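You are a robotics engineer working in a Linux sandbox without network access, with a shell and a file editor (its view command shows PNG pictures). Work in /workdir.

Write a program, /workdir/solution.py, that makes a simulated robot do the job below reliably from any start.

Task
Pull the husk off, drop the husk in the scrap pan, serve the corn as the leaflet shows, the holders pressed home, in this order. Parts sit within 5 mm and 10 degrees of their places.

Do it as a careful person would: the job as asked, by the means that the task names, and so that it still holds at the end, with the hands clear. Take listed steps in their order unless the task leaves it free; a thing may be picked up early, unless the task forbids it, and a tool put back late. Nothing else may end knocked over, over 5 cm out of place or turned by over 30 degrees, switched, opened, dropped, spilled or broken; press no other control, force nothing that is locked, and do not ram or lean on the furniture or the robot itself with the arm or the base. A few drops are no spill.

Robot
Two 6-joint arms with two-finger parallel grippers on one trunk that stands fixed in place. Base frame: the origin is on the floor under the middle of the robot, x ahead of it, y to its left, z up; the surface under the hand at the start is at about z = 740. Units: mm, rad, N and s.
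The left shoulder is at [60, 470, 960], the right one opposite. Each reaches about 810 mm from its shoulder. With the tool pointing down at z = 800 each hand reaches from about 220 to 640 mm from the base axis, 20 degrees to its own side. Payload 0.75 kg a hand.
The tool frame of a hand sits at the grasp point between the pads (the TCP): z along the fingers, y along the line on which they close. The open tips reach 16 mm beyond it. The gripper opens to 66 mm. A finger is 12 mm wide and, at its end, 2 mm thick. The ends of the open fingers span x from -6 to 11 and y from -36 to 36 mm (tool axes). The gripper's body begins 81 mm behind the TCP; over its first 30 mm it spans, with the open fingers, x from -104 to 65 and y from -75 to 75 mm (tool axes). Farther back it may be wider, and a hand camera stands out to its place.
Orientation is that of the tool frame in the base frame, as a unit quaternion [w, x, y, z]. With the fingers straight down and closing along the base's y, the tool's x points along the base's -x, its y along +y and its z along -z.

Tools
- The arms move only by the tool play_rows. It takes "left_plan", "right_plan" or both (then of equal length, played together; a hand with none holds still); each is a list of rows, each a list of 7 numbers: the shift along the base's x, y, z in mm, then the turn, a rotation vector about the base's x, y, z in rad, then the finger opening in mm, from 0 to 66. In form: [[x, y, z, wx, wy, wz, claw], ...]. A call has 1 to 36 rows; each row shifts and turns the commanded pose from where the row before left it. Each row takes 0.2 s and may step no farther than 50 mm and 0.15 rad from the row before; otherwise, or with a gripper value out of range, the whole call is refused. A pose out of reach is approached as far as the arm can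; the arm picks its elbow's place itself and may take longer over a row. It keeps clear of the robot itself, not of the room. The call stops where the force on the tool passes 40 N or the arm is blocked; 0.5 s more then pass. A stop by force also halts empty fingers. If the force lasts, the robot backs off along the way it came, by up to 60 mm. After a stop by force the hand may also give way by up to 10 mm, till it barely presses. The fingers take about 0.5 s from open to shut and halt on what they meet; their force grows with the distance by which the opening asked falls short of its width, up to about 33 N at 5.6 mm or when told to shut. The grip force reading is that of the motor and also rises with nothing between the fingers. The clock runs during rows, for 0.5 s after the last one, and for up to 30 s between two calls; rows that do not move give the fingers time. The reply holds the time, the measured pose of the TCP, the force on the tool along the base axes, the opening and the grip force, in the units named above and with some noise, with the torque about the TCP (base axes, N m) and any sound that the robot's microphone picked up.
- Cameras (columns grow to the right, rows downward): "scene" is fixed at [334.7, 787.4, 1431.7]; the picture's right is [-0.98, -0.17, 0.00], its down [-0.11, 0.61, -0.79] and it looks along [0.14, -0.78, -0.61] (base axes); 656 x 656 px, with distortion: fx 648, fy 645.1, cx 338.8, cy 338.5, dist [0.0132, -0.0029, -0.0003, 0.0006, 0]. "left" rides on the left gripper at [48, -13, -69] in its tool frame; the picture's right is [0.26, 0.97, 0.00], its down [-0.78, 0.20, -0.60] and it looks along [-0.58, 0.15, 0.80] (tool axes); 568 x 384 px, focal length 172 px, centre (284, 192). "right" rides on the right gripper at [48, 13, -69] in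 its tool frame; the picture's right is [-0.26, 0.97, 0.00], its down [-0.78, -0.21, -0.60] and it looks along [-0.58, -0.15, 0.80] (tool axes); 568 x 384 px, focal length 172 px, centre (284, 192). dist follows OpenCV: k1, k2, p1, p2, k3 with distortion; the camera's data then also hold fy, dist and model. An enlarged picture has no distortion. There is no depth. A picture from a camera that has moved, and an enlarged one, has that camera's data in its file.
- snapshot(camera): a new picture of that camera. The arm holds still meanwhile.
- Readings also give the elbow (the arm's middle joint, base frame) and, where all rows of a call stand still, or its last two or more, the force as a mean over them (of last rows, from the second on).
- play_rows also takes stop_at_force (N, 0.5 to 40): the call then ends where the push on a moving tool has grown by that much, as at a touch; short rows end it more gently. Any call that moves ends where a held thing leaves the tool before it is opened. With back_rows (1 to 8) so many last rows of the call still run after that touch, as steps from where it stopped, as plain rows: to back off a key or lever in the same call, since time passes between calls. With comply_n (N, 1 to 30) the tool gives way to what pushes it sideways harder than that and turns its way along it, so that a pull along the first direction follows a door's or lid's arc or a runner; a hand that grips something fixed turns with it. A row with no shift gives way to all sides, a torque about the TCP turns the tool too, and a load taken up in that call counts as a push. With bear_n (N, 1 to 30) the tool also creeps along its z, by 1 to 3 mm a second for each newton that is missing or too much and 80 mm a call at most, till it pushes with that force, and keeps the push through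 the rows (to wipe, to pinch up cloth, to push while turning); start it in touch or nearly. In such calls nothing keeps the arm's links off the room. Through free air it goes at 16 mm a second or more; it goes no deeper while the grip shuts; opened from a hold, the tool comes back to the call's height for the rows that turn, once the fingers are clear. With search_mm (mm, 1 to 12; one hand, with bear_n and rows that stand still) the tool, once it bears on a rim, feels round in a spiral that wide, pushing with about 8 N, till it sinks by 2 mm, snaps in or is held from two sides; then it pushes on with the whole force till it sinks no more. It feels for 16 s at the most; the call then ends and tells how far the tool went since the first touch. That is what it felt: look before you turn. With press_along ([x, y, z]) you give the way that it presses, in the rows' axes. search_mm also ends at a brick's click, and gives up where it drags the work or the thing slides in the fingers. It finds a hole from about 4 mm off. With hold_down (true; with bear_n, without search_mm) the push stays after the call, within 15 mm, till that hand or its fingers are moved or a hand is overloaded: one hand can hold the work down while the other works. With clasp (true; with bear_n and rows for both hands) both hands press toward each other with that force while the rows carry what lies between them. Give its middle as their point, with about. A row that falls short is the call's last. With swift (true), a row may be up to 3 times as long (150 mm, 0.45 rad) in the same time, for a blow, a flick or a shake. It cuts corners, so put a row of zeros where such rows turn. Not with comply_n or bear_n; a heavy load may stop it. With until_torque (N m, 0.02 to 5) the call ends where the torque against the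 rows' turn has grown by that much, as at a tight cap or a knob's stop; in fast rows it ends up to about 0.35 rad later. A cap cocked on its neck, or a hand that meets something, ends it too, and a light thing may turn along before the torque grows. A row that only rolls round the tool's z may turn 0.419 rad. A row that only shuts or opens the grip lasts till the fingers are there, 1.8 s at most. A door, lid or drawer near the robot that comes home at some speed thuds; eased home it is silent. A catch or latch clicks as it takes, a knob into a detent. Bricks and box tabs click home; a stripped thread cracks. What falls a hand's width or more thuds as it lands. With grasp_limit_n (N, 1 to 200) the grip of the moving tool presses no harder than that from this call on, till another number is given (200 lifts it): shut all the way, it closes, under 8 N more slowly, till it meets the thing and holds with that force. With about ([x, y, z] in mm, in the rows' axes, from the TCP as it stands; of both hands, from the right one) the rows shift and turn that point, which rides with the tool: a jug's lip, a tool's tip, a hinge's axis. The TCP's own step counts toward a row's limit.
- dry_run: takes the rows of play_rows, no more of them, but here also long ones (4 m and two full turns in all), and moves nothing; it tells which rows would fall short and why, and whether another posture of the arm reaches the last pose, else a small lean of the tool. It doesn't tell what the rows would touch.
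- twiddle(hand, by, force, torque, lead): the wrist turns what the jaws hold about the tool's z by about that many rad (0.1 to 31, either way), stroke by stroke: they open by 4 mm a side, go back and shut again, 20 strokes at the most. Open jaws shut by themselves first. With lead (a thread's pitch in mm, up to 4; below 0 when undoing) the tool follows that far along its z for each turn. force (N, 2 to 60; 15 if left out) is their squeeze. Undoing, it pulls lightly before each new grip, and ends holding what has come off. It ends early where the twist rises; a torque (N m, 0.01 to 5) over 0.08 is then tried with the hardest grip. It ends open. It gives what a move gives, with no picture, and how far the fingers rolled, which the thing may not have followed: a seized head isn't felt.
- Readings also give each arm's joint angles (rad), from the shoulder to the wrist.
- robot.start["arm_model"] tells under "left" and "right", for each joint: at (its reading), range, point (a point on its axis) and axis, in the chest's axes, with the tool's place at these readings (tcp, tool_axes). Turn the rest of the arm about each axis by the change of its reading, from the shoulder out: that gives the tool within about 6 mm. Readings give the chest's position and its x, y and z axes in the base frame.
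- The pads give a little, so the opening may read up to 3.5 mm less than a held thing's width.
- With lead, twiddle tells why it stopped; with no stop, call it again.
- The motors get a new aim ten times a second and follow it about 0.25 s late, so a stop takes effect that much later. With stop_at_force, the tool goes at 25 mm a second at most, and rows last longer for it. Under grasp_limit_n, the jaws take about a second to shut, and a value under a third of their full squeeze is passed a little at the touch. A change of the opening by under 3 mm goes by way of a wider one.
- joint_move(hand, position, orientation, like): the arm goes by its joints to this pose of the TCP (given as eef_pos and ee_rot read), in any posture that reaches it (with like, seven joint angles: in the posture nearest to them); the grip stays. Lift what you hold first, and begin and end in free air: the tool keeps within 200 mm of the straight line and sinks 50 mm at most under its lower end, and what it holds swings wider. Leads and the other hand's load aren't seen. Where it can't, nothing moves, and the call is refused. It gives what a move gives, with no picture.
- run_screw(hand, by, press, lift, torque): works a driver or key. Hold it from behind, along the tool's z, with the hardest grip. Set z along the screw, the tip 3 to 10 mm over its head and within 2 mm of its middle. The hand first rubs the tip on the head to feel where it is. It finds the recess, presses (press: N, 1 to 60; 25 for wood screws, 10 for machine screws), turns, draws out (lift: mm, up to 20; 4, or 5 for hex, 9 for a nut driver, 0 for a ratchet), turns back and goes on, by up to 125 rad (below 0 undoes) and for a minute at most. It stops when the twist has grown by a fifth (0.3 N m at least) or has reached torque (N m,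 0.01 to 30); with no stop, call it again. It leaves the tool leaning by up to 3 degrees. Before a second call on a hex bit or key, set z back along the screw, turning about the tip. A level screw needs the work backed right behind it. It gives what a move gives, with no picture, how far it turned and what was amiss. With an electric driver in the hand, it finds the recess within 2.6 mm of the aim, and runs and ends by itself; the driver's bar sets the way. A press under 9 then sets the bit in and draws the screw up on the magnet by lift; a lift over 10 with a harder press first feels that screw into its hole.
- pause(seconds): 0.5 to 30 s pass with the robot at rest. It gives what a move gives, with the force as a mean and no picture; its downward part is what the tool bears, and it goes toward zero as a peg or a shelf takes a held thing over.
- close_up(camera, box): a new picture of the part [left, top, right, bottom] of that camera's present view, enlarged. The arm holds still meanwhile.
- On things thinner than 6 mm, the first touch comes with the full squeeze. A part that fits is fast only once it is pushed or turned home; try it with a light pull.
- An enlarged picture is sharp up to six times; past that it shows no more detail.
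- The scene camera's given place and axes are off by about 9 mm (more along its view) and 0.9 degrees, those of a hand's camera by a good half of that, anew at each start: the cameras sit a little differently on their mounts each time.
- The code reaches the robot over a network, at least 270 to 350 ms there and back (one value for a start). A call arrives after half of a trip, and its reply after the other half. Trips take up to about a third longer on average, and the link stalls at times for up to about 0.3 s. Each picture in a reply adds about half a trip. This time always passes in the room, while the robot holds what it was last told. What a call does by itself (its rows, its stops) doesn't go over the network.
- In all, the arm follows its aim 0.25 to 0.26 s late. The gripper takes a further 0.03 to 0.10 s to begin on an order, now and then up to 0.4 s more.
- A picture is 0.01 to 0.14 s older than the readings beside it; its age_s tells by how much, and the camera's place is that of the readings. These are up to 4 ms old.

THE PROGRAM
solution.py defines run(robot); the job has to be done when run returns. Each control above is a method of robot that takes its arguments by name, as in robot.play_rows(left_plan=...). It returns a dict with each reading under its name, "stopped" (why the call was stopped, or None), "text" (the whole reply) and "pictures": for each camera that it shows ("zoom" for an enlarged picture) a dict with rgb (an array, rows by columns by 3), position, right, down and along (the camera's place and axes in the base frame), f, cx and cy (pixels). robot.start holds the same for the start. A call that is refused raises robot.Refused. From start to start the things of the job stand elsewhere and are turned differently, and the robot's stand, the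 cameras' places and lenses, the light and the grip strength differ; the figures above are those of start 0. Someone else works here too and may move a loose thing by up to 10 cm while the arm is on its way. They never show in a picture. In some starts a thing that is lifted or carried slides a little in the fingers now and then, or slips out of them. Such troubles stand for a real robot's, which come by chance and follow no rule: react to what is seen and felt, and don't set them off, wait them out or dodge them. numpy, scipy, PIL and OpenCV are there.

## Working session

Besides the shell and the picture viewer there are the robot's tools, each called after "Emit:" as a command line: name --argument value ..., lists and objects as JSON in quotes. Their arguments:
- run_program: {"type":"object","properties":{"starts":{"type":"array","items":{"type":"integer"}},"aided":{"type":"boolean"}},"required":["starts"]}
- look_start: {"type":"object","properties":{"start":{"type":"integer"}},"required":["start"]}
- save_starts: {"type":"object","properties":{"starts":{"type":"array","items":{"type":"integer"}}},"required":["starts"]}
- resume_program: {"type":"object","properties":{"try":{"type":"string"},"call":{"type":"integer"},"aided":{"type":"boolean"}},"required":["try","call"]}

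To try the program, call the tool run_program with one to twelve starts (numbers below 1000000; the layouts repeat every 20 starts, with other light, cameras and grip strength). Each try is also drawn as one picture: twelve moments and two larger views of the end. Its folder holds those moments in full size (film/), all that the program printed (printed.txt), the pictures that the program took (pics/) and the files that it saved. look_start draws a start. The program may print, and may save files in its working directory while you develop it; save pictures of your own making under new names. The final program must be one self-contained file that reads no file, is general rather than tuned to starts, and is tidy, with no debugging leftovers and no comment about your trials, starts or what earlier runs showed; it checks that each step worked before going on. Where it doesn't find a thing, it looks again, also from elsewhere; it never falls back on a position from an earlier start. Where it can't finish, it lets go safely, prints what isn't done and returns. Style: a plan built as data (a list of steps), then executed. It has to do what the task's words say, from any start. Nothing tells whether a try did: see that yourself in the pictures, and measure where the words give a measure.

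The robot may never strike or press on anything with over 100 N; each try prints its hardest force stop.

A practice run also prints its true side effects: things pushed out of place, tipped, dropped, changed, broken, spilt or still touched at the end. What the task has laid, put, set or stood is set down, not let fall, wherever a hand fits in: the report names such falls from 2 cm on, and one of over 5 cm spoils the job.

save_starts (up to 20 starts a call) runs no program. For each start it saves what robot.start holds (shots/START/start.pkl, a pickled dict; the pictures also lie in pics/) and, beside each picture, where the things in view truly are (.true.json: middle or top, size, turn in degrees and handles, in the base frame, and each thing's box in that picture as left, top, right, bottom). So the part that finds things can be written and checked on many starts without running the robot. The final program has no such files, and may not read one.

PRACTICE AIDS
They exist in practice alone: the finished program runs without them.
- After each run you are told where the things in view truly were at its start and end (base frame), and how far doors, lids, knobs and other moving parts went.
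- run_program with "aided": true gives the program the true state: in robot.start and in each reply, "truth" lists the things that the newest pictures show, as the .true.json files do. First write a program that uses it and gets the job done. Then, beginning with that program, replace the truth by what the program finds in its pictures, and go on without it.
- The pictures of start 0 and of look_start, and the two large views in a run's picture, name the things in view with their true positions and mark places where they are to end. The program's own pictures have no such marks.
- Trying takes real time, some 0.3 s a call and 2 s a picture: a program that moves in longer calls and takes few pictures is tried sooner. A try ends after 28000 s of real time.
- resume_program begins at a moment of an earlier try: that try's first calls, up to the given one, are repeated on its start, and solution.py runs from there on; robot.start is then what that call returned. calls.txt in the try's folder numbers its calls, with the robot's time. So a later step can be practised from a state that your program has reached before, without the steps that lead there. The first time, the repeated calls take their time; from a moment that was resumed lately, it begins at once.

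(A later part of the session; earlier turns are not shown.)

```bash
cd /workdir; wc -l src/*.py; cat dev/mk.sh; cat dev/r1.py; cat dev/dbg.py; cat dev/ed.py; cat dev/lg.sh
```

```text
   157 src/a_geom.py
   301 src/b_arm.py
   239 src/c_view.py
   149 src/d_server.py
   241 src/e_things.py
   116 src/f_scene.py
    53 src/g_grips.py
    69 src/m_survey.py
   396 src/n_handle.py
   103 src/p_husk.py
   187 src/q_serve.py
   272 src/r_holders.py
    79 src/y_plan.py
  2362 total
#!/bin/bash
cd /workdir; cat src/[a-y]_*.py dev/dbg.py "$@" > solution.py; python3 -m py_compile solution.py && wc -l solution.py
def run(robot):
    rig, scene, index = open_job(robot)
    failures = [0] * len(PLAN)
    while index < len(PLAN) and failures[index] < DEV_TRIES:
        name, action, *arguments = PLAN[index]
        mark(rig, scene, index); log('=====', name)
        try: trouble = attempt(action, rig, scene, *arguments)
        except Exception as e:
            log(traceback.format_exc()); say('CRASH', name, repr(e)[:150]); return
        if trouble is None:
            index += 1; continue
        say('TROUBLE', name[:24], trouble); failures[index] += 1
        index -= isinstance(trouble, Setback)
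        attempt(recover, rig, scene)
    say('done' if index == len(PLAN) else 'GAVE UP')
DEV_TRIES = 4


# ---- development harness
import pickle, time, traceback, inspect
np.set_printoptions(precision=1, suppress=True, linewidth=250)
G = {}
def stamp(): return f"[{G['rig'].reply['clock'] if 'rig' in G and hasattr(G['rig'],'reply') else 0:.0f}s #{G.get('calls',0)}]"
def log(*a): open('log.txt', 'a').write(' '.join(map(str, (stamp(),) + a)).replace('np.float64', '').replace('np.float32', '') + '\n')
def say(*a): log(*a); print(stamp(), *a)
class Tap:
    def __init__(s, r): s.r = r; s.start = r.start; s.Refused = r.Refused; G['truth'] = r.start.get('truth')
    def __getattr__(s, n):
        def f(**k):
            out = getattr(s.r, n)(**k); G['calls'] = G.get('calls', 0) + 1
            if out.get('truth'): G['truth'] = out['truth']
            if out.get('stopped'): log('STOPPED', n, out['stopped'])
            t = out.get('text', '')
            for line in t.splitlines():
                if any(w in line.lower() for w in ('heard', 'short')): log('TEXT', line[:200])
            return out
        return f
_look = Rig.look
def look(rig, arm=None, box=None, tag=None):
    v = _look(rig, arm, box); n = G['pic'] = G.get('pic', 0) + 1
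    tag = tag or [f.function for f in inspect.stack()[1:5] if f.function not in ('look_closely', 'lookouts')][0]
    name = f"v{n:03d}_{arm.side if arm else 'scene'}_{tag}"
    cv2.imwrite(name + '.png', v.rgb[:, :, ::-1]); sc = G['scene']
    d = dict(f=v.f, centre=v.centre, p=v.pose.p, R=v.pose.R, truth=G.get('truth'), side=arm and arm.side, call=G.get('calls'),
             arms={a.side: dict(reading=a.reading, offset=a.offset, mp=a.mount.p, mR=a.mount.R, width=a.width, gains=a.gains, kind=a.thing and a.thing.kind.name, held=a.thing and (a.held.p, a.held.R)) for a in rig.arms},
             server=sc.server and (sc.server.p, sc.server.R), things=[(t.kind.name, t.pose.p, t.pose.R, t.placed) for t in sc.things])
    pickle.dump(d, open(name + '.pkl', 'wb')); v.name = name
    return v
Rig.look = look
_play = Rig.play
def play(rig, commands, hold=0):
    pre = {a: (a.command.copy(), a.reading.copy()) for a in commands}
    try: _play(rig, commands, hold)
    finally:
        with open('moves.pkl', 'ab') as f:
            for a, qs in commands.items(): pickle.dump(dict(side=a.side, c0=pre[a][0], r0=pre[a][1], cs=qs, r1=a.reading.copy(), way=a.way.copy(), offset=a.offset, bound=a.bound, thing=a.thing and a.thing.kind.name, by=[x.function for x in inspect.stack()[1:4]], call=G.get('calls'), force=a.force), f)
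Rig.play = play
KINDS = {k.name: k for k in (HOLDER, COB, HUSK, CROCK, EAR)}
def freeze(o, memo):
    if isinstance(o, Kind): return ('K', o.name)
    if isinstance(o, (Pose, Thing, Scene, Arm)):
        if id(o) not in memo: memo[id(o)] = None; memo[id(o)] = (type(o).__name__, {k: freeze(v, memo) for k, v in vars(o).items() if k != 'lens'})
        return ('O', id(o))
    if isinstance(o, list): return ('L', [freeze(x, memo) for x in o])
    if isinstance(o, dict): return ('D', {k: freeze(x, memo) for k, x in o.items()})
    return ('V', o)
def thaw(f, memo, made):
    if f[0] == 'K': return KINDS[f[1]]
    if f[0] == 'L': return [thaw(x, memo, made) for x in f[1]]
    if f[0] == 'V': return f[1]
    if f[0] == 'D': return {k: thaw(x, memo, made) for k, x in f[1].items()}
    if f[1] not in made:
        c, d = memo[f[1]]; c = globals()[c]; made[f[1]] = o = c.__new__(c); vars(o).update({k: thaw(v, memo, made) for k, v in d.items()})
    return made[f[1]]
def mark(rig, scene, i):
    memo = {}; top = freeze([scene, rig.left, rig.right], memo); pickle.dump((top, memo, i, G.get('pic', 0)), open(f"state{G.get('calls', 0)}.pkl", 'wb'))
def find_state(robot):
    import glob, re; best_ = []
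    for lg in glob.glob('/workdir/runs/*/log.txt'):
        for t, c in re.findall(r'\[(\d+)s #(\d+)\] =====', open(lg).read()):
            f = lg[:-7] + f'state{c}.pkl'
            if abs(int(t) - robot.start['clock']) > 5: continue
            try: memo = pickle.load(open(f, 'rb'))[1]
            except Exception: continue
            ps = [memo[d['read_pose'][1]][1]['p'][1] for c_, d in memo.values() if c_ == 'Arm']
            best_.append((round(max(np.abs(p - robot.start[s + '_eef_pos']).max() for p, s in zip(ps, ('left', 'right'))), 3), -int(f.split('/')[-2][:3]), f))
    d, _, f = min(best_); print('from', f, d); return f.split('/')[-2], int(f.split('state')[-1][:-4])
def open_job(robot):
    tap = Tap(robot); first = 0
    if robot.start['clock'] > 0:
        RESUME = find_state(robot); top, memo, first, G['pic'] = pickle.load(open(f'/workdir/runs/{RESUME[0]}/state{RESUME[1]}.pkl', 'rb')); scene, L, R = thaw(top, memo, {}); G['calls'] = RESUME[1]
        rig = Rig.__new__(Rig); rig.robot, rig.left, rig.right, rig.arms, rig.snaps, rig.reply = tap, L, R, (L, R), 0, robot.start
        old = pickle.load(open('/workdir/shots/0/start.pkl', 'rb'))
        for a in rig.arms: a.lens = View(old['pictures'][a.side]); vars(a).setdefault("gains", np.ones(3))
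        for k, v in vars(Scene()).items(): vars(scene).setdefault(k, v)
    else:
        rig, scene = Rig(tap), Scene()
    G['rig'], G['scene'] = rig, scene
    return rig, scene, first
def sub(f,a,b):
    s=open('/workdir/src/'+f).read(); assert s.count(a)==1,(f,a,s.count(a)); open('/workdir/src/'+f,'w').write(s.replace(a,b))
def fn(f,name,new):
    """replace a top-level def/class"""
    import re
    s=open('/workdir/src/'+f).read(); m=re.search(r'^(def|class) '+name+r'\b.*?(?=^\S|\Z)',s.replace('\n\n\n','\n\n\n'),re.S|re.M)
    a=m.start(); e=re.search(r'\n\n\n(?=\S)|\n*\Z',s[a:]); b=a+e.start()
    open('/workdir/src/'+f,'w').write((s[:a]+new.strip('\n')+s[b:]) if new.strip() else s[:a]+s[b:].lstrip('\n'))
#!/bin/bash
# lg.sh run pattern starts...
r=$1; p=$2; shift; shift
for s in "$@"; do echo "--- $s"; sed -n "/$p/,\$p" /workdir/runs/${r}_start$s/log.txt | grep -v "File\|\^\^\|~~\|^    \|^$\|Traceback\|^<run" | cut -c1-170; done
```

```bash
cd /workdir; cat src/a_geom.py src/b_arm.py
```

```text
import copy
import itertools

import cv2
import numpy as np
from scipy.optimize import least_squares, lsq_linear
from scipy.spatial.transform import Rotation

DEG = np.pi / 180
TABLE = 740.0
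UP = np.array([0.0, 0.0, 1.0])


class Trouble(Exception):
    """A step did not work out."""


class Setback(Trouble):
    """What the step before did has come undone."""


# ---------------------------------------------------------------- geometry

def vec(*values):
    return np.array(values, float)


def unit(v):
    return v / (np.linalg.norm(v, axis=-1, keepdims=True) + 1e-12)


def turn(w):
    return cv2.Rodrigues(np.asarray(w, float))[0]


def rot_y(a):
    c, s = np.cos(a), np.sin(a)
    return np.array([[c, 0, s], [0, 1, 0], [-s, 0, c]])


def rot_z(a):
    c, s = np.cos(a), np.sin(a)
    return np.array([[c, -s, 0], [s, c, 0], [0, 0, 1]])


def rotvec(R):
    return Rotation.from_matrix(R).as_rotvec()


def level(heading):
    """The level unit vector with this heading."""
    return vec(np.cos(heading), np.sin(heading), 0)


def heading_of(v):
    return np.arctan2(v[1], v[0])


def wrap(a):
    return (a + np.pi) % (2 * np.pi) - np.pi


class Pose:
    """A rigid frame: origin p, axes in the columns of R."""

    def __init__(self, p, R):
        self.p, self.R = np.asarray(p, float), R

    def __mul__(self, other):
        return Pose(self.p + self.R @ other.p, self.R @ other.R)

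    def inverse(self):
        return Pose(-self.R.T @ self.p, self.R.T)

    def outer(self, points):
        return np.asarray(points) @ self.R.T + self.p

    def inner(self, points):
        return (np.asarray(points) - self.p) @ self.R

    def shifted(self, d):
        return Pose(self.p + d, self.R)

    def nudged(self, x):
        """Shifted by x[:3] and turned about its own origin by x[3:6]."""
        return Pose(self.p + x[:3], turn(x[3:6]) @ self.R)

    def towards(self, other, t):
        return self.nudged(t * np.r_[other.p - self.p, rotvec(other.R @ self.R.T)])


def tool_axes(heading, lean, bank=0.0, camera_up=True):
    """Fingers lean from straight down toward a heading and are banked about that heading."""
    R = rot_z(heading) @ turn([bank, 0, 0]) @ rot_y(-lean) @ np.diag([1.0, -1.0, -1.0])
    return R if camera_up else R @ rot_z(np.pi)


# ---------------------------------------------------------------- arm model

SHOULDER = {"left": vec(60, 470, 960), "right": vec(60, -470, 960)}
MIRROR = {"left": vec(-1, 1, 1, -1, 1, -1), "right": np.ones(6)}
UPPER_ARM, FOREARM, HAND = vec(59.55, 0, 300), 300.0, 199.7
JOINT_LOW = vec(-3.05, -1.81, 0.035, -3.05, -1.83, -3.05)
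JOINT_HIGH = vec(3.05, 1.22, 3.10, 3.05, 2.19, 3.05)


def arm_frames(side, q):
    """Elbow, wrist and the frames along the arm at joint angles q."""
    q = q * MIRROR[side]
    waist = rot_z(q[0])
    elbow = SHOULDER[side] + waist @ rot_y(q[1]) @ UPPER_ARM
    forearm = waist @ rot_y(q[1] + q[2]) @ rot_z(q[3])
    wrist = elbow + forearm[:, 2] * FOREARM
    R = forearm @ rot_y(q[4]) @ rot_z(q[5])
    return waist, elbow, forearm, wrist, Pose(wrist + R[:, 2] * HAND, R)


def forward(side, q):
    return arm_frames(side, q)[-1]


def inverse(side, pose):
    """Joint angles for a tool pose (elbow up, wrist bent down), or None beyond the reach."""
    w = pose.p - pose.R[:, 2] * HAND - SHOULDER[side]
    d, upper = np.linalg.norm(w), np.linalg.norm(UPPER_ARM)
    if not 100 < d < upper + FOREARM:
        return None
    crank = np.arctan2(UPPER_ARM[0], UPPER_ARM[2])
    first = np.arctan2(np.hypot(w[0], w[1]), w[2]) - np.arccos(
        (upper ** 2 + d ** 2 - FOREARM ** 2) / (2 * upper * d))
    bend = np.pi - np.arccos((upper ** 2 + FOREARM ** 2 - d ** 2) / (2 * upper * FOREARM))
    M = (rot_z(heading_of(w)) @ rot_y(first + bend)).T @ pose.R
    return MIRROR[side] * vec(heading_of(w), first - crank, bend + crank, np.arctan2(M[1, 2], M[0, 2]),
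                              np.arccos(np.clip(M[2, 2], -1, 1)), np.arctan2(M[2, 1], -M[2, 0]))


def joint_torques(side, q, force=None, at=None, load=0.0):
    """Torques (N m) on the joints from a force at a point, or else from gravity with a load (kg) in the hand."""
    waist, elbow, forearm, wrist, tool = arm_frames(side, q)
    shoulder = SHOULDER[side]
    axes = np.array([UP, waist[:, 1], waist[:, 1], forearm[:, 2], forearm[:, 1], tool.R[:, 2]])
    pivots = np.array([shoulder, shoulder, elbow, wrist, wrist, wrist])
    if force is not None:
        pushes = [(force, at, 6)]
    else:
        masses = [(0.8, shoulder + 0.7 * (elbow - shoulder), 2), (0.75, elbow + 0.6 * (wrist - elbow), 3),
                  (0.95, tool.outer([-8, 0, -115]), 6), (load, tool.p, 6)]
        pushes = [(-9.81 * mass * UP, point, joints) for mass, point, joints in masses]
    torques = sum((np.cross(point - pivots, f) * axes).sum(1) * (np.arange(6) < joints)
                  for f, point, joints in pushes)
    return torques * MIRROR[side] / 1000


def jacobian(side, q):
    """How the TCP moves with the joints, in mm per rad."""
    at = forward(side, q).p
    return 1000 * np.array([joint_torques(side, q, way, at) for way in np.eye(3)])


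# ---------------------------------------------------------------- arm control

SAG = vec(0, 2.75, 2.0, 22, 22, 22) / 1000        # rad per N m of gravity
SLACK = vec(5.5, 3.5, 8, 2.0, 1.8, 5.0) / 1000    # rad by which a joint trails its command
SLACK_PER_TORQUE = vec(0, 1.23, 0, 0, 0, 0) / 1000
JOINT_READINGS = [0, 1, 3, 4, 5, 6]
HAND_CORNERS = np.array([(x, s * y, z) for s in (-1, 1) for x, y, z in
                         [(3, 36, 16), (65, 35, -78), (-102, 25, -96), (-111, 25, -117), (25, 75, -81),
                          (-25, 75, -81), (45, 45, -210), (-45, 45, -210)]])
WRIST_OVER_TRUNK = ([150, 204, 205], [900, 866, 0])      # at these x, the robot keeps its wrists above these z
SAFE_Z = TABLE + 105      # nothing within reach on the table is as high
INWARD = {"left": -1, "right": 1}      # the way along y in which each hand faces the other
PARKED = {side: Pose(vec(340, -330 * way, 950), tool_axes(way * 90 * DEG, 10 * DEG)) for side, way in INWARD.items()}


class Arm:
    """One arm: its calibration, its readings, and commands that allow for sag and friction."""

    def __init__(self, side, reply):
        self.side = side
        self.offset = np.zeros(6)      # true joint angles less their readings
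        self.drift = np.zeros(6)       # what sag and friction do beyond their model
        self.way = np.zeros(6)         # the way in which each joint last moved
        self.thing = self.held = None  # what the hand holds, and its pose in the tool's frame
        self.bound = False             # what it holds is fast to something else
        self.rise = 0.6                # mm above a hole at which its spikes go in
        self.gains = np.ones(3)        # for the red, green and blue of its camera
        self.astray = True             # the robot's command is not known exactly
        self.read(reply)
        self.claw = min(66.0, self.width)
        self.command = self.aim = self.reading.copy()      # what the robot is told, and where that should lead
        self.trim = np.zeros(3)        # the shift by which errors have been made up for since the last long move
        self.lens = View(reply["pictures"][side])
        self.mount = self.given_mount = self.read_pose.inverse() * self.lens.pose

    def read(self, reply):
        w, x, y, z = reply[self.side + "_ee_rot"]
        self.read_pose = Pose(reply[self.side + "_eef_pos"], Rotation.from_quat([x, y, z, w]).as_matrix())
        self.reading = np.array(reply[self.side + "_joint angles"])[JOINT_READINGS]
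        self.width = reply[self.side + "_gripper_width"]
        self.force = np.array(reply[self.side + "_contact_force"])
        # The reading of the TCP is finer than those of the joints.
        J, rest = jacobian(self.side, self.reading), self.read_pose.p - forward(self.side, self.reading).p
        self.reading += J.T @ np.linalg.solve(J @ J.T + 80 ** 2 * np.eye(3), rest)

    @property
    def q(self):
        return self.reading + self.offset

    @property
    def pose(self):
        """Where the tool truly is."""
        return forward(self.side, self.q)

    def solve(self, pose, margin=0.05):
        """True joint angles for a pose, or None if it is not well within reach."""
        q = inverse(self.side, pose)
        if q is None or q[4] < 0.15 or q[2] < 0.3 + margin:
            return None
        read = q - self.offset
        x, _, z = arm_frames(self.side, read)[3]
        if z < np.interp(x, *WRIST_OVER_TRUNK):
            return None
        return q if np.all(read > JOINT_LOW + margin) and np.all(read < JOINT_HIGH - margin) else None

    def line(self, *poses, start=None):
        """Joint path that takes the tool in straight lines through these poses."""
        path = [self.q if start is None else start]
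        for pose in poses:
            first = forward(self.side, path[-1])
            span = np.linalg.norm(pose.p - first.p) / 12 + np.linalg.norm(rotvec(pose.R @ first.R.T)) / 0.06
            for t in np.linspace(0, 1, int(span) + 2)[1:]:
                q = inverse(self.side, first.towards(pose, t))
                if q is None or np.abs(q - path[-1]).max() > 1.0:
                    raise Trouble(f"the {self.side} hand cannot follow a line to {pose.p.round()}")
                path.append(q)
        return path

    def lowest(self, pose):
        cargo = [self.held.outer(self.thing.kind.points)] if self.thing else []
        return pose.outer(np.vstack([HAND_CORNERS, *cargo]))[:, 2].min()

    def raised(self, pose, floor=SAFE_Z):
        """The pose lifted until the hand clears the floor, and drawn in if it must be."""
        pose = pose.shifted(UP * max(0, floor - self.lowest(pose)))
        inward = unit((SHOULDER[self.side] - pose.p) * [1, 1, 0])
        for mm in range(0, 100, 4):
            if self.solve(pose.shifted(mm * inward), 0.02) is not None:
                return pose.shifted(mm * inward)
        raise Trouble(f"the {self.side} hand cannot pass over {pose.p.round()}")

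    def route(self, pose, floor=SAFE_Z):
        """Joint path to a pose: straight up, over everything on the table, and straight down."""
        if self.solve(pose, 0.02) is None:
            raise Trouble(f"the {self.side} hand cannot reach {pose.p.round()}")
        path = self.line(self.raised(self.pose, floor))
        first, last = path[-1], inverse(self.side, self.raised(pose, floor))
        for q in np.linspace(first, last, int(np.abs(last - first).max() / 0.1) + 2)[1:]:
            path.append(inverse(self.side, self.raised(forward(self.side, q), floor)))
        return path + self.line(pose, start=last)[1:]

    def lag(self, q, way):
        """How far the command must lie beyond joint angles q while the joints move in these ways."""
        torque = joint_torques(self.side, q, load=self.thing.kind.mass if self.thing else 0)
        return -SAG * torque + way * (SLACK + SLACK_PER_TORQUE * np.abs(torque))

    def timed(self, path, speed):
        """Resamples a joint path into one point a row, easing in and out."""
        dense = [path[0]]
        for q in path[1:]:
            dense += list(np.linspace(dense[-1], q, int(np.abs(q - dense[-1]).max() / 0.05) + 2)[1:])
        poses = [forward(self.side, q) for q in dense]
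        steps = [max(np.linalg.norm(b.p - a.p) / (speed / 5), np.linalg.norm(rotvec(b.R @ a.R.T)) / 0.115,
                     np.abs(qb - qa).max() / 0.16, 1e-6)
                 for a, b, qa, qb in zip(poses, poses[1:], dense, dense[1:])]
        rows = np.r_[0, np.cumsum(steps)]
        count = int(np.ceil(rows[-1] + 1.8))
        pace = np.minimum(np.minimum(0.55 * np.arange(1, count + 1), 0.3 * np.arange(count, 0, -1)), 1)
        return [np.array([np.interp(t, rows, column) for column in np.array(dense).T])
                for t in np.cumsum(pace) / pace.sum() * rows[-1]]

    def commands(self, points):
        """The commanded joint angles that make the arm pass through these true ones."""
        out = []
        for before, q in zip([self.q] + points, points):
            self.way = np.where(np.abs(q - before) > 2e-4, np.sign(q - before), self.way)
            out.append(q - self.offset + self.drift + self.lag(q, self.way))
        self.aim, self.trim = points[-1], np.zeros(3)
        return out

    def step(self, change):
        """The command that moves the joints by a small change, across their slack if they turn back."""
        way = np.where(np.abs(change) > 3e-4, np.sign(change), self.way)
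        command = self.command + change + self.lag(self.q, way) - self.lag(self.q, self.way)
        self.way = way
        return command

    def amended(self, change, shift):
        """Adds a small shift of the tool to a change of the joints.

        The wrist, which has little slack, does most of it; the other joints turn back only if they must."""
        J = jacobian(self.side, self.q)
        roll = 100 * vec(0, 0, 0, np.cos(self.q[4]), 0, 1)
        costs, wanted = np.vstack([J, roll, np.diag([100, 100, 100, 10, 10, 3])]), np.r_[shift, np.zeros(7)]
        way = np.where(np.abs(change) > 3e-4, np.sign(change), self.way) * [1, 1, 1, 0, 0, 0]
        more = lsq_linear(costs, wanted, (np.where(way > 0, -change, -1), np.where(way < 0, -change, 1)), "bvls").x
        if np.linalg.norm(J @ more - shift) > 0.2 + 0.4 * np.linalg.norm(shift):
            more = np.linalg.lstsq(costs, wanted, rcond=None)[0]
        return change + more

    @property
    def error(self):
        """How far the tool, or what it holds, is from where it should be."""
        point = self.held.p if self.thing else np.zeros(3)
        return self.pose.outer(point) - forward(self.side, self.aim).outer(point)

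    def steer(self, pose, pressing=np.zeros(3)):
        """The command for a short step to a pose. It makes up for the error, except in the way that it presses.

        A small error is made up for only in part, since the joints stick and then slip."""
        aim = inverse(self.side, pose)
        if aim is None:
            raise Trouble(f"the {self.side} hand cannot reach {pose.p.round()}")
        error = self.error - (self.error @ pressing) * pressing
        trim = np.clip(self.trim - 0.8 * error + 0.5 * np.clip(error, -1.2, 1.2), -7, 7)
        change = self.amended(aim - self.aim, trim - self.trim)
        self.aim, self.trim = aim, trim
        return self.step(change)

    def learn(self, before):
        """After a move through free air: notes what the model missed in the joints that have moved."""
        missed = self.command - self.reading - self.lag(self.q, self.way)
        moved = (self.q - before) * self.way > 0.001
        self.drift = np.clip(np.where(moved, 0.3 * self.drift + 0.7 * missed, self.drift), -0.03, 0.03)

    def rows(self, commands):
        """Rows for play_rows that lead from the present command through these."""
        out = []
        for q in commands:
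            a, b = forward(self.side, self.command), forward(self.side, q)
            step = np.r_[b.p - a.p, rotvec(b.R @ a.R.T)]
            parts = int(max(np.linalg.norm(step[:3]) / 49, np.linalg.norm(step[3:]) / 0.148)) + 1
            out += [[*map(float, step / parts), float(self.claw)]] * parts
            self.command = q
        return out


class Rig:
    """The robot with both arms."""

    def __init__(self, robot):
        self.robot = robot
        self.left, self.right = Arm("left", robot.start), Arm("right", robot.start)
        self.arms = (self.left, self.right)
        self.snaps = 0      # how many have been heard

    def note(self, reply):
        for arm in self.arms:
            arm.read(reply)
        self.reply = reply
        self.snaps += reply["text"].count("snap")

    def sync(self, arm, q):
        """Moves by the joints to true angles q, after which the command is known exactly."""
        command = q - arm.offset + arm.lag(q, 0)
        pose = forward(arm.side, command)
        x, y, z, w = Rotation.from_matrix(pose.R).as_quat()
        self.note(self.robot.joint_move(hand=arm.side, position=pose.p.tolist(), orientation=[w, x, y, z],
                                        like=np.insert(command, 2, 0).tolist()))
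        arm.command, arm.aim, arm.way, arm.astray = command, q, np.zeros(6), False

    def play(self, commands, hold=0):
        """Plays the commands of one or both arms together; hold adds rows that stand still."""
        plans = {arm: arm.rows(qs) for arm, qs in commands.items()}
        length = max(len(rows) for rows in plans.values()) + hold
        for arm, rows in plans.items():
            rows += [[0.0] * 6 + [float(arm.claw)]] * (length - len(rows))
        for first in range(0, length, 36):
            self.note(self.robot.play_rows(**{arm.side + "_plan": rows[first:first + 36]
                                              for arm, rows in plans.items()}))
            if self.reply["stopped"] or "out of reach" in self.reply["text"]:
                for arm in plans:
                    arm.command, arm.astray = arm.reading + arm.drift + arm.lag(arm.q, 0), True
                raise Trouble(f"a move was cut short: {self.reply['stopped'] or 'out of reach'}")

    def ease(self, commands):
        """Takes one or both arms to commands that lie close by."""
        self.play({arm: [arm.command + (q - arm.command) * t for t in (0.5, 0.9, 1)] for arm, q in commands.items()})

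    def follow(self, paths, speed=170, free=True):
        """Takes one or both arms along joint paths; free tells that they touch nothing."""
        before = {arm: arm.q for arm in paths}
        points = {arm: arm.timed(path, speed) for arm, path in paths.items()}
        self.play({arm: arm.commands(qs) for arm, qs in points.items()})
        for arm, qs in points.items():
            if free:
                arm.learn(qs[-4] if len(qs) > 6 else before[arm])

    def move(self, arm, *poses, speed=170, free=True):
        self.follow({arm: arm.line(*poses)}, speed, free)

    def go(self, arm, pose, alone=True):
        """Takes a hand to a pose by way of free air; the other one gives way unless they work together."""
        if alone:
            self.give_way(arm, pose)
        if arm.astray:
            self.move(arm, arm.raised(arm.pose), speed=100, free=False)
            self.sync(arm, arm.q)
        self.follow({arm: arm.route(pose)}, 200)

    def give_way(self, arm, pose):
        """Parks the other hand if it is near a pose to which this one will go."""
        if (self.other(arm).pose.p[1] - pose.p[1]) * INWARD[arm.side] < 270:
            self.park(self.other(arm))

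    def park(self, arm):
        if np.linalg.norm(arm.pose.p - PARKED[arm.side].p) > 25:
            self.go(arm, PARKED[arm.side], alone=False)

    def other(self, arm):
        return self.left if arm is self.right else self.right

    def settle(self, arm, pose, within=1.2):
        """Corrects what friction has left of the error to a pose."""
        for _ in range(4):
            if np.linalg.norm(arm.error) < within:
                break
            self.ease({arm: arm.steer(pose)})

    def grip(self, arm, width):
        """Opens or shuts the fingers and returns the opening."""
        arm.claw = width
        self.play({arm: []}, hold=1)
        return arm.width

    def look(self, arm=None, box=None):
        """A picture from a hand's camera (with its true pose) or from the scene camera."""
        name = arm.side if arm else "scene"
        if box is None:
            picture = self.robot.snapshot(camera=name)["pictures"][name]
        else:
            picture = self.robot.close_up(camera=name, box=[int(b) for b in box])["pictures"]["zoom"]
        view = View(picture)
        if arm:
            arm.reading = inverse(arm.side, view.pose * arm.given_mount.inverse())
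            view.arm, view.reading, view.width = arm, arm.reading, arm.width
            view.pose = arm.pose * arm.mount
            view.balance(arm.gains)
            if arm.thing:
                view.cargo = (arm.pose * arm.held).outer(arm.thing.kind.points)
        return view

    def look_closely(self, arm, points):
        """An enlarged picture of the place round these points."""
        pixels = arm.lens.pixel((arm.pose * arm.mount).inner(points))
        size = vec(arm.lens.breadth, arm.lens.height)
        half = size / 2 * np.clip((np.ptp(pixels, axis=0) / size).max(), 0.2, 1)
        middle = np.clip((pixels.min(0) + pixels.max(0)) / 2, half, size - half)
        return self.look(arm, np.r_[middle - half, middle + half])
```

```bash
cd /workdir; cat src/c_view.py src/d_server.py
```

```text
# ---------------------------------------------------------------- pictures

class View:
    """A picture with its camera. The camera's frame has x to the right, y down and z along the view."""

    def __init__(self, picture):
        self.rgb = np.ascontiguousarray(picture["rgb"])
        self.f, self.centre = picture["f"], vec(picture["cx"], picture["cy"])
        self.height, self.breadth = self.rgb.shape[:2]
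        if "dist" in picture:
            lens = np.array([[self.f, 0, self.centre[0] - 0.5], [0, picture["fy"], self.centre[1] - 0.5], [0, 0, 1]])
            ideal = lens.copy()
            ideal[1, 1] = self.f
            self.rgb = cv2.undistort(self.rgb, lens, np.array(picture["dist"], float), None, ideal)
        u, _, v = np.linalg.svd(np.stack([picture["right"], picture["down"], picture["along"]], 1))
        self.pose = Pose(picture["position"], u @ v)
        self.image = cv2.GaussianBlur(np.sqrt(self.rgb.astype(np.float32) / 255), (0, 0), 0.7)
        self.arm = self.cargo = None

    def balance(self, gains):
        """Takes out the colour cast; glare stays white."""
        glare = np.clip((self.image.min(-1, keepdims=True) - 0.85) / 0.12, 0, 1)
        self.image = (self.image * (gains + glare * (1 - gains))).astype(np.float32)

    def coarser(self, times):
        """The same view with pixels so many times as wide."""
        view = copy.copy(self)
        view.image = cv2.resize(self.image, None, fx=1 / times, fy=1 / times, interpolation=cv2.INTER_AREA)
        view.f, view.centre, (view.height, view.breadth) = self.f / times, self.centre / times, view.image.shape[:2]
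        return view

    def pixel(self, points):
        """Where points given in the camera's frame are seen."""
        return self.centre + self.f * points[..., :2] / np.maximum(points[..., 2:], 1e-3)

    def project(self, points):
        return self.pixel(self.pose.inner(points))

    def ray(self, pixels):
        flat = (np.asarray(pixels, float) - self.centre) / self.f
        return np.concatenate([flat, np.ones(flat.shape[:-1] + (1,))], -1)

    def on_plane(self, pixels, z):
        """The points at height z that are seen in these pixels."""
        d = self.ray(pixels) @ self.pose.R.T
        return self.pose.p + d * (z - self.pose.p[2]) / np.minimum(d[..., 2:], -1e-3)

    def shows(self, pixels, margin=2):
        return np.all((pixels > margin) & (pixels < vec(self.breadth, self.height) - margin), -1)

    def sample(self, image, pixels):
        at = (np.clip(pixels, -1e4, 1e4) - 0.5).astype(np.float32).reshape(len(pixels), -1, 2)
        values = cv2.remap(image, at[..., 0], at[..., 1], cv2.INTER_LINEAR, borderMode=cv2.BORDER_REPLICATE)
        return values.reshape(pixels.shape[:-1] + image.shape[2:])


def segment(a, b, count):
    """Edge samples (point, tangent) along a straight edge."""
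    a, b = vec(*a), vec(*b)
    t = (np.arange(count)[:, None] + 0.5) / count
    return np.hstack([a + (b - a) * t, np.tile(unit(b - a), (count, 1))])


def circle(centre, radius, count):
    """Edge samples along a circle about the z axis."""
    a = np.arange(count) * 2 * np.pi / count
    return np.hstack([centre + radius * np.stack([np.cos(a), np.sin(a), 0 * a], 1),
                      np.stack([-np.sin(a), np.cos(a), 0 * a], 1)])


def turned_part(*profile):
    """Corner points of a convex round part, from (z, radius) pairs."""
    return np.vstack([circle(vec(0, 0, z), radius, 32)[:, :3] for z, radius in profile])


def silhouette(parts, camera, spacing, wanted=None):
    """Edge samples round the outline of a solid of convex parts, with the inside against their normals."""
    def flat(points):
        points = camera.inner(points)
        return points[:, :2] / np.maximum(points[:, 2:], 1.0)

    rings = [part[cv2.convexHull(flat(part).astype(np.float32), returnPoints=False)[::-1, 0]] for part in parts]
    edges = []
    for ring in rings[:wanted]:
        steps = np.roll(ring, -1, 0) - ring
        way = np.r_[0, np.cumsum(np.linalg.norm(steps, axis=1))]
        at = np.arange(spacing / 2, way[-1], spacing)
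        k = np.searchsorted(way, at) - 1
        points = ring[k] + unit(steps[k]) * (at - way[k])[:, None]
        free = np.ones(len(points), bool)
        for other in (flat(r) for r in rings if r is not ring):
            normals = unit(np.roll(other, -1, 0) - other)[:, ::-1] * [-1, 1]
            free &= (flat(points) @ normals.T - (other * normals).sum(1)).max(1) > 0.002
        edges.append(np.hstack([points, unit(steps[k])])[free])
    return np.vstack(edges)


def find_edges(view, edges, reach, response):
    """Looks across each edge sample (camera's frame) for the best edge within reach (pixels).

    Returns its pixel, the normal and its strength."""
    at = view.pixel(edges[:, :3])
    along = unit(view.pixel(edges[:, :3] + 0.5 * edges[:, 3:]) - at)
    normal = along[:, ::-1] * [-1, 1]
    span = int(np.ceil(np.max(reach))) + 2
    steps = np.arange(-span, span + 1)
    across = at[:, None] + normal[:, None] * steps[:, None]
    profile = sum(view.sample(view.image, across + along[:, None] * t) for t in (-1.5, 0, 1.5)) / 3
    strength = response(profile) * view.shows(across[:, 1:-1])
    steps, reach = steps[1:-1], reach[:, None]
    peak = np.zeros(strength.shape, bool)
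    peak[:, 1:-1] = (strength[:, 1:-1] >= strength[:, :-2]) & (strength[:, 1:-1] > strength[:, 2:])
    score = np.sqrt(np.maximum(strength, 0)) * peak * np.exp(-1.4 * (steps / reach) ** 2) * (np.abs(steps) <= reach)
    row, top = np.arange(len(edges)), np.clip(score.argmax(1), 1, len(steps) - 2)
    a, b, c = (strength[row, top + k] for k in (-1, 0, 1))
    shift = steps[top] + np.clip(0.5 * (a - c) / np.minimum(a - 2 * b + c, -1e-9), -0.5, 0.5)
    return at + normal * shift[:, None], normal, b * (score[row, top] > 0)


def colour_step(colour):
    """A response to edges that have this colour on their inner side."""
    def response(profile):
        c = colour(profile)
        return c[:, :-2] - c[:, 2:]
    return response


def gauss_newton(residuals, x):
    r = residuals(x)
    J = np.stack([(residuals(x + 1e-4 * e) - r) / 1e-4 for e in np.eye(len(x))], 1)
    return x - np.linalg.lstsq(J, r, rcond=None)[0]


class EdgeFit:
    """Fits a thing to the edges in a picture.

    camera(x) is the camera's pose in the thing's frame; each x is a priori 0 give or take 1. Each feature is a
    pair: edges(camera) gives the samples that can be seen, and response rates the edges found across them.
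    reaches are the search widths in mm, round by round. score counts the samples found, share is their part."""

    def __init__(self, view, camera, x, features, reaches, faint=0.015, noise=1.0):
        self.x = np.array(x, float)
        for mm in reaches:
            eye, found = camera(self.x), []
            for edges, response in features:
                samples = edges(eye)
                seen = np.hstack([eye.inner(samples[:, :3]), samples[:, 3:] @ eye.R])
                use = (seen[:, 2] > 15) & view.shows(view.pixel(seen[:, :3]), 3)
                if use.any():
                    reach = np.clip(mm * view.f / seen[use, 2], 2, 60)
                    found.append((samples[use, :3], reach, *find_edges(view, seen[use], reach, response)))
            if sum(len(f[0]) for f in found) < 6:
                self.share = self.score = 0.0
                return
            self.points, reach, self.at, self.normal, strength = map(np.concatenate, zip(*found))
            trust = np.clip((strength - faint) / (3.3 * faint), 0, 1)
            for _ in range(3):
                weight = np.sqrt(trust) / (1 + (self.misses(view, camera(self.x)) / (0.3 * reach)) ** 2) / noise
                self.x = gauss_newton(lambda x: np.r_[weight * self.misses(view, camera(x)), x], self.x)
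            miss = np.abs(self.misses(view, camera(self.x))) / reach
            self.good = (trust > 0.3) & (miss < 0.5)
            self.score = (trust * np.exp(-4 * miss ** 2)).sum()
            self.share = self.score / len(miss)

    def misses(self, view, eye):
        return ((view.pixel(eye.inner(self.points)) - self.at) * self.normal).sum(1)


def best(fits):
    return max(fits, key=lambda fit: fit.score, default=None)


# ---------------------------------------------------------------- the fingers in their own camera

TIP_Z, TIP_X = 16.0, (-2.4, 7.9)
GAP_PER_WIDTH = 1.037
FINGER_SECTIONS = np.array([(-58, -24, 29, 30), (-40, -22, 29, 28), (-32, -19, 17.5, 24), (TIP_Z, *TIP_X, 1.8)])


def finger_edges(width):
    edges = []
    for s in (-1, 1):
        y = s * width / 2 * GAP_PER_WIDTH
        back, front = vec(TIP_X[0], y, TIP_Z), vec(TIP_X[1], y + s * 1.74, TIP_Z)
        edges += [segment(back, (TIP_X[1], y, TIP_Z), 8),
                  segment(front, front + 22 * vec(0.199, s * 0.444, -1), 14),
                  segment(back, back + 22 * vec(-0.346, s * 0.094, -1), 14)]
    return np.vstack(edges)


def behind_fingers(view, points, grow=1.0):
    """Tells which points (camera's frame) the camera's own fingers hide."""
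    eye, points = view.arm.mount.p, view.arm.mount.outer(points)
    z = np.r_[np.arange(-57, TIP_Z, 1.5), TIP_Z + grow]
    t = (z - eye[2]) / np.maximum(points[:, 2:] - eye[2], 1e-3)
    x, y = (eye[k] + t * (points[:, k, None] - eye[k]) for k in (0, 1))
    back, front, thick = (np.interp(z, FINGER_SECTIONS[:, 0], FINGER_SECTIONS[:, k]) for k in (1, 2, 3))
    y = np.abs(y) - view.width / 2 * GAP_PER_WIDTH
    return np.any((t > 0) & (t < 1.03) & (x > back - grow) & (x < front + grow) & (y > -grow) & (y < thick + grow), 1)


def unhidden(view, edges):
    """Wraps edges(camera) so that it leaves out what the fingers hide."""
    def visible(eye):
        samples = edges(eye)
        return samples[~behind_fingers(view, eye.inner(samples[:, :3]))]
    return visible


def finger_mask(view):
    """Pixels in which the fingers, and what they hold, hide the table."""
    rows, columns = np.indices((view.height // 4, view.breadth // 4))
    rays = view.ray(4 * np.stack([columns, rows], -1).reshape(-1, 2) + 2)
    hidden = behind_fingers(view, 500 * rays).reshape(rows.shape).astype(np.uint8)
    hidden = cv2.resize(hidden, (view.breadth, view.height), interpolation=cv2.INTER_NEAREST)
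    if view.cargo is not None:
        cv2.fillConvexPoly(hidden, cv2.convexHull(np.clip(view.project(view.cargo), -5000, 5000).astype(np.int32)), 1)
    return hidden > 0


def calibrate_mount(view):
    """Finds where the camera sits from its picture of the open fingers before the server."""
    given, edges = view.arm.mount, finger_edges(view.width)
    spread = vec(8, 8, 10, 0.004, 0.004, 0.008)
    blue = cv2.GaussianBlur(view.image[..., 2], (0, 0), 2.5)
    slope = np.hypot(cv2.Sobel(blue, -1, 1, 0), cv2.Sobel(blue, -1, 0, 1)) * (cv2.erode(blue, np.ones((11, 11))) < 0.6)
    grid = np.stack(np.meshgrid(*[np.arange(-n, n + 1, 1.5) for n in (18, 15, 27)]), -1).reshape(-1, 3)
    pixels = view.pixel(given.inner(edges[None, :, :3] - grid[:, None]))
    scores = np.sqrt(view.sample(slope, pixels) * view.shows(pixels)).mean(1)

    def response(profile):
        b = profile[..., 2]
        return np.abs(b[:, 2:] - b[:, :-2]) * (np.minimum(b[:, 2:], b[:, :-2]) < 0.65)

    fit = best(EdgeFit(view, lambda x: given.nudged(x * spread), np.r_[grid[i], 0, 0, 0] / spread,
                       [(lambda eye: edges, response)], (3, 1.5, 0.7, 0.5), 0.03) for i in np.argsort(-scores)[:4])
    return given.nudged(fit.x * spread) if fit.score > 0.6 * len(edges) else None


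# ---------------------------------------------------------------- the server
# Its frame lies on the table under its middle; x points to the ring and y along the grooves.

GROOVES = -127.0 + 65 * np.arange(4)
GROOVE_TOP, GROOVE_FLOOR, GROOVE_END = 22.35, 10.8, 85.1      # half widths and half length
PLATE_Z, LIP_Z, RIB_Z = 8.2, 13.0, 18.0
PLATE_X, PLATE_Y, RIBS_END = 162.0, 91.7, 103.4
RING_X, RING_IN, RING_OUT, RING_Z = 134.2, 23.7, 27.8, 15.3


def server_edges():
    tops = np.r_[-PLATE_X, (GROOVES[:, None] + [-GROOVE_TOP, GROOVE_TOP]).ravel(), RIBS_END]
    at_lip = np.interp(LIP_Z, [PLATE_Z, RIB_Z], [GROOVE_FLOOR, GROOVE_TOP])
    edges = [segment((x, -83, RIB_Z), (x, 83, RIB_Z), 24) for x in tops]
    edges += [circle(vec(RING_X, 0, RING_Z), radius, 24) for radius in (RING_IN, RING_OUT)]
    for s in (-1, 1):
        end, side = s * GROOVE_END, s * PLATE_Y
        for x in GROOVES:
            edges += [segment((x + s * GROOVE_FLOOR, -81, PLATE_Z), (x + s * GROOVE_FLOOR, 81, PLATE_Z), 24),
                      segment((x - GROOVE_FLOOR, end, LIP_Z), (x + GROOVE_FLOOR, end, LIP_Z), 5)]
            edges += [segment((x + t * GROOVE_TOP, end, RIB_Z), (x + t * at_lip, end, LIP_Z), 2) for t in (-1, 1)]
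        edges += [segment((a + 1, end, RIB_Z), (b - 1, end, RIB_Z), 5) for a, b in tops.reshape(-1, 2)]
        edges += [segment((6 - PLATE_X, side, LIP_Z), (RIBS_END - 2, side, LIP_Z), 40),
                  segment((14 - PLATE_X, side, 0.5), (PLATE_X - 32, side, 0.5), 40),
                  segment((RIBS_END + 3, side, PLATE_Z), (PLATE_X - 32, side, PLATE_Z), 5),
                  segment((PLATE_X, s * 30, PLATE_Z), (PLATE_X, s * 60, PLATE_Z), 6)]
    return np.vstack(edges)


SERVER_EDGES = server_edges()


def server_height(x, y):
    off_groove = np.abs(x - GROOVES[np.clip(np.round((x - GROOVES[0]) / 65), 0, 3).astype(int)])
    plate = (np.abs(x) < PLATE_X) & (np.abs(y) < PLATE_Y)
    ribbed = plate & (x < RIBS_END)
    ribs = np.interp(off_groove, [GROOVE_FLOOR, GROOVE_TOP], [PLATE_Z, RIB_Z])
    height = np.where(ribbed, np.where(np.abs(y) < GROOVE_END, ribs, LIP_Z), plate * PLATE_Z)
    r = np.hypot(x - RING_X, y)
    return np.where((r > RING_IN) & (r < RING_OUT), RING_Z, height)


def server_feature(view, things):
    """The server's edges, less those that it, the fingers or these things (in its frame) hide; and their response."""
    def visible(eye):
        points = SERVER_EDGES[:, None, :3]
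        near, far = (points + unit(eye.p - points) * mm[:, None] for mm in (np.arange(1.5, 30, 1.5), np.arange(0, 100, 4)))
        clear = [near[..., 2] > server_height(near[..., 0], near[..., 1]) - 0.01] + [t.distance(far) > 2 for t in things]
        return SERVER_EDGES[np.hstack(clear).all(1)]

    return unhidden(view, visible), server_response


def blueness(c):
    return (c[..., 2] - c[..., 0]) / (c.sum(-1) + 0.3)


def server_response(profile):
    """Colour steps with the server's blue on one side, and no finger on the other."""
    wide = np.pad(profile, ((0, 0), (1, 1), (0, 0)), "edge")
    blue = blueness(wide)
    finger = (wide.mean(-1) < 0.5) & (np.abs(blue) < 0.035)
    fitting = (np.maximum(blue[:, :-4], blue[:, 4:]) > 0.02) & ~finger[:, :-4] & ~finger[:, 4:]
    return np.linalg.norm(profile[:, 2:] - profile[:, :-2], axis=-1) * fitting


def server_outline(view):
    """Rays (camera's frame) to where the server's blue borders on the table."""
    blue = blueness(view.image)
    mask = cv2.morphologyEx(((blue > 0) & ~finger_mask(view)).astype(np.uint8), cv2.MORPH_OPEN, np.ones((3, 3)))
    rows, columns = np.indices(mask.shape)
    ground = view.on_plane(np.stack([columns, rows], -1) + 0.5, TABLE + 10)
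    mask &= (np.abs(ground[..., 0] - 450) < 270) & (np.abs(ground[..., 1]) < 450)
    labels = cv2.connectedComponents(mask)[1]
    deep_blue = np.bincount(labels.ravel(), ((blue > 0.05) * mask).ravel())
    mask = (deep_blue > max(60, 0.2 * deep_blue.max()))[labels].astype(np.uint8)
    wood = cv2.dilate(((blue < -0.055) & (corn_yellow(view.image) < 0.07)).astype(np.uint8), np.ones((7, 7)))
    border = (mask - cv2.erode(mask, np.ones((3, 3)))) & wood
    return view.ray(np.argwhere(border)[::2, ::-1] + 0.5), ground[mask > 0]


def match_outline(rays, camera, x):
    """Adjusts x until the rays from camera(x) meet the server's outline."""
    def residuals(x):
        eye = camera(x)
        d = rays @ eye.R.T
        points = eye.p + d * ((PLATE_Z - eye.p[2]) / np.minimum(d[:, 2], -0.05))[:, None]
        radius = np.where(points[:, 0] > 0, 30, 5)
        out = np.abs(points[:, :2]) - [PLATE_X, PLATE_Y] + radius[:, None]
        return np.r_[(np.linalg.norm(np.maximum(out, 0), axis=1) + np.minimum(out.max(1), 0) - radius) / 3, 3 * x]

    for scale in (6, 2, 1):
        x = least_squares(residuals, x, loss="cauchy", f_scale=scale, max_nfev=30).x
    return x


def planar(x, y, yaw):
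    return Pose(vec(x, y, TABLE), rot_z(yaw))


def seek_server(view, guess=None, doubt=1.0, served=()):
    """Finds the server in a picture whose camera's pose is in some doubt. Returns the fit, or None."""
    rays, ground = server_outline(view)
    if len(rays) < 40:
        return None
    if guess is None:
        hull = cv2.convexHull(ground[:, :2].astype(np.float32))
        (x, y), (a, b), angle = cv2.minAreaRect(hull)
        yaw = (angle + (0 if a > b else 90) + 90) % 180 - 90
        guess = planar(x, y, yaw * DEG)
    spread = np.r_[40, 40, 0.2, doubt * vec(10, 10, 10, 0.05, 0.05, 0.05)]

    def camera(x):
        x = x * spread
        return (guess * Pose(vec(x[0], x[1], 0), rot_z(x[2]))).inverse() * view.pose.nudged(x[3:])

    x = match_outline(rays, camera, np.zeros(9))
    trials = [x + vec(dx, 0, 0, 0, 0, dz, 0, 0, 0) / spread for dx in (0, -7, 7) for dz in (0, -6 * doubt, 6 * doubt)]
    features = [server_feature(view, served)]
    rough = best(EdgeFit(view, camera, x, features, (5, 3, 2)) for x in trials)
    fit = EdgeFit(view, camera, rough.x, features, (2, 1.2))
    fit.server = guess * Pose(vec(*(fit.x * spread)[:2], 0), rot_z(fit.x[2] * spread[2]))
    return fit if fit.share > 0.4 and fit.score > 100 else None


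def adjust_arms(sightings, server):
    """The joint offsets, mount errors and server's pose that agree with all (view, fit) sightings of it.

    Also returns by how many pixels each sighting is missed."""
    arms = list(dict.fromkeys(view.arm for view, _ in sightings))
    spread = np.r_[vec(1.2, 1.2, 1.2, 2.5, 2.5, 2.5) * DEG, 0.7, 0.7, 0.7, 0.003, 0.003, 0.005]

    def unpack(x):
        return (server * Pose(vec(50 * x[0], 50 * x[1], 0), rot_z(0.2 * x[2])),
                {arm: x[3 + 12 * i:15 + 12 * i] * spread for i, arm in enumerate(arms)})

    def misses(x):
        place, errors = unpack(x)
        for view, fit in sightings:
            arm, error = view.arm, errors[view.arm]
            camera = place.inverse() * forward(arm.side, view.reading + error[:6]) * arm.mount.nudged(error[6:])
            yield fit.misses(view, camera)[fit.good]

    x = np.zeros(3 + 12 * len(arms))
    for _ in range(5):
        x = gauss_newton(lambda x: np.concatenate([3 * x, *misses(x)]), x)
    return *unpack(x), np.array([np.sqrt(np.mean(miss ** 2)) for miss in misses(x)])
```

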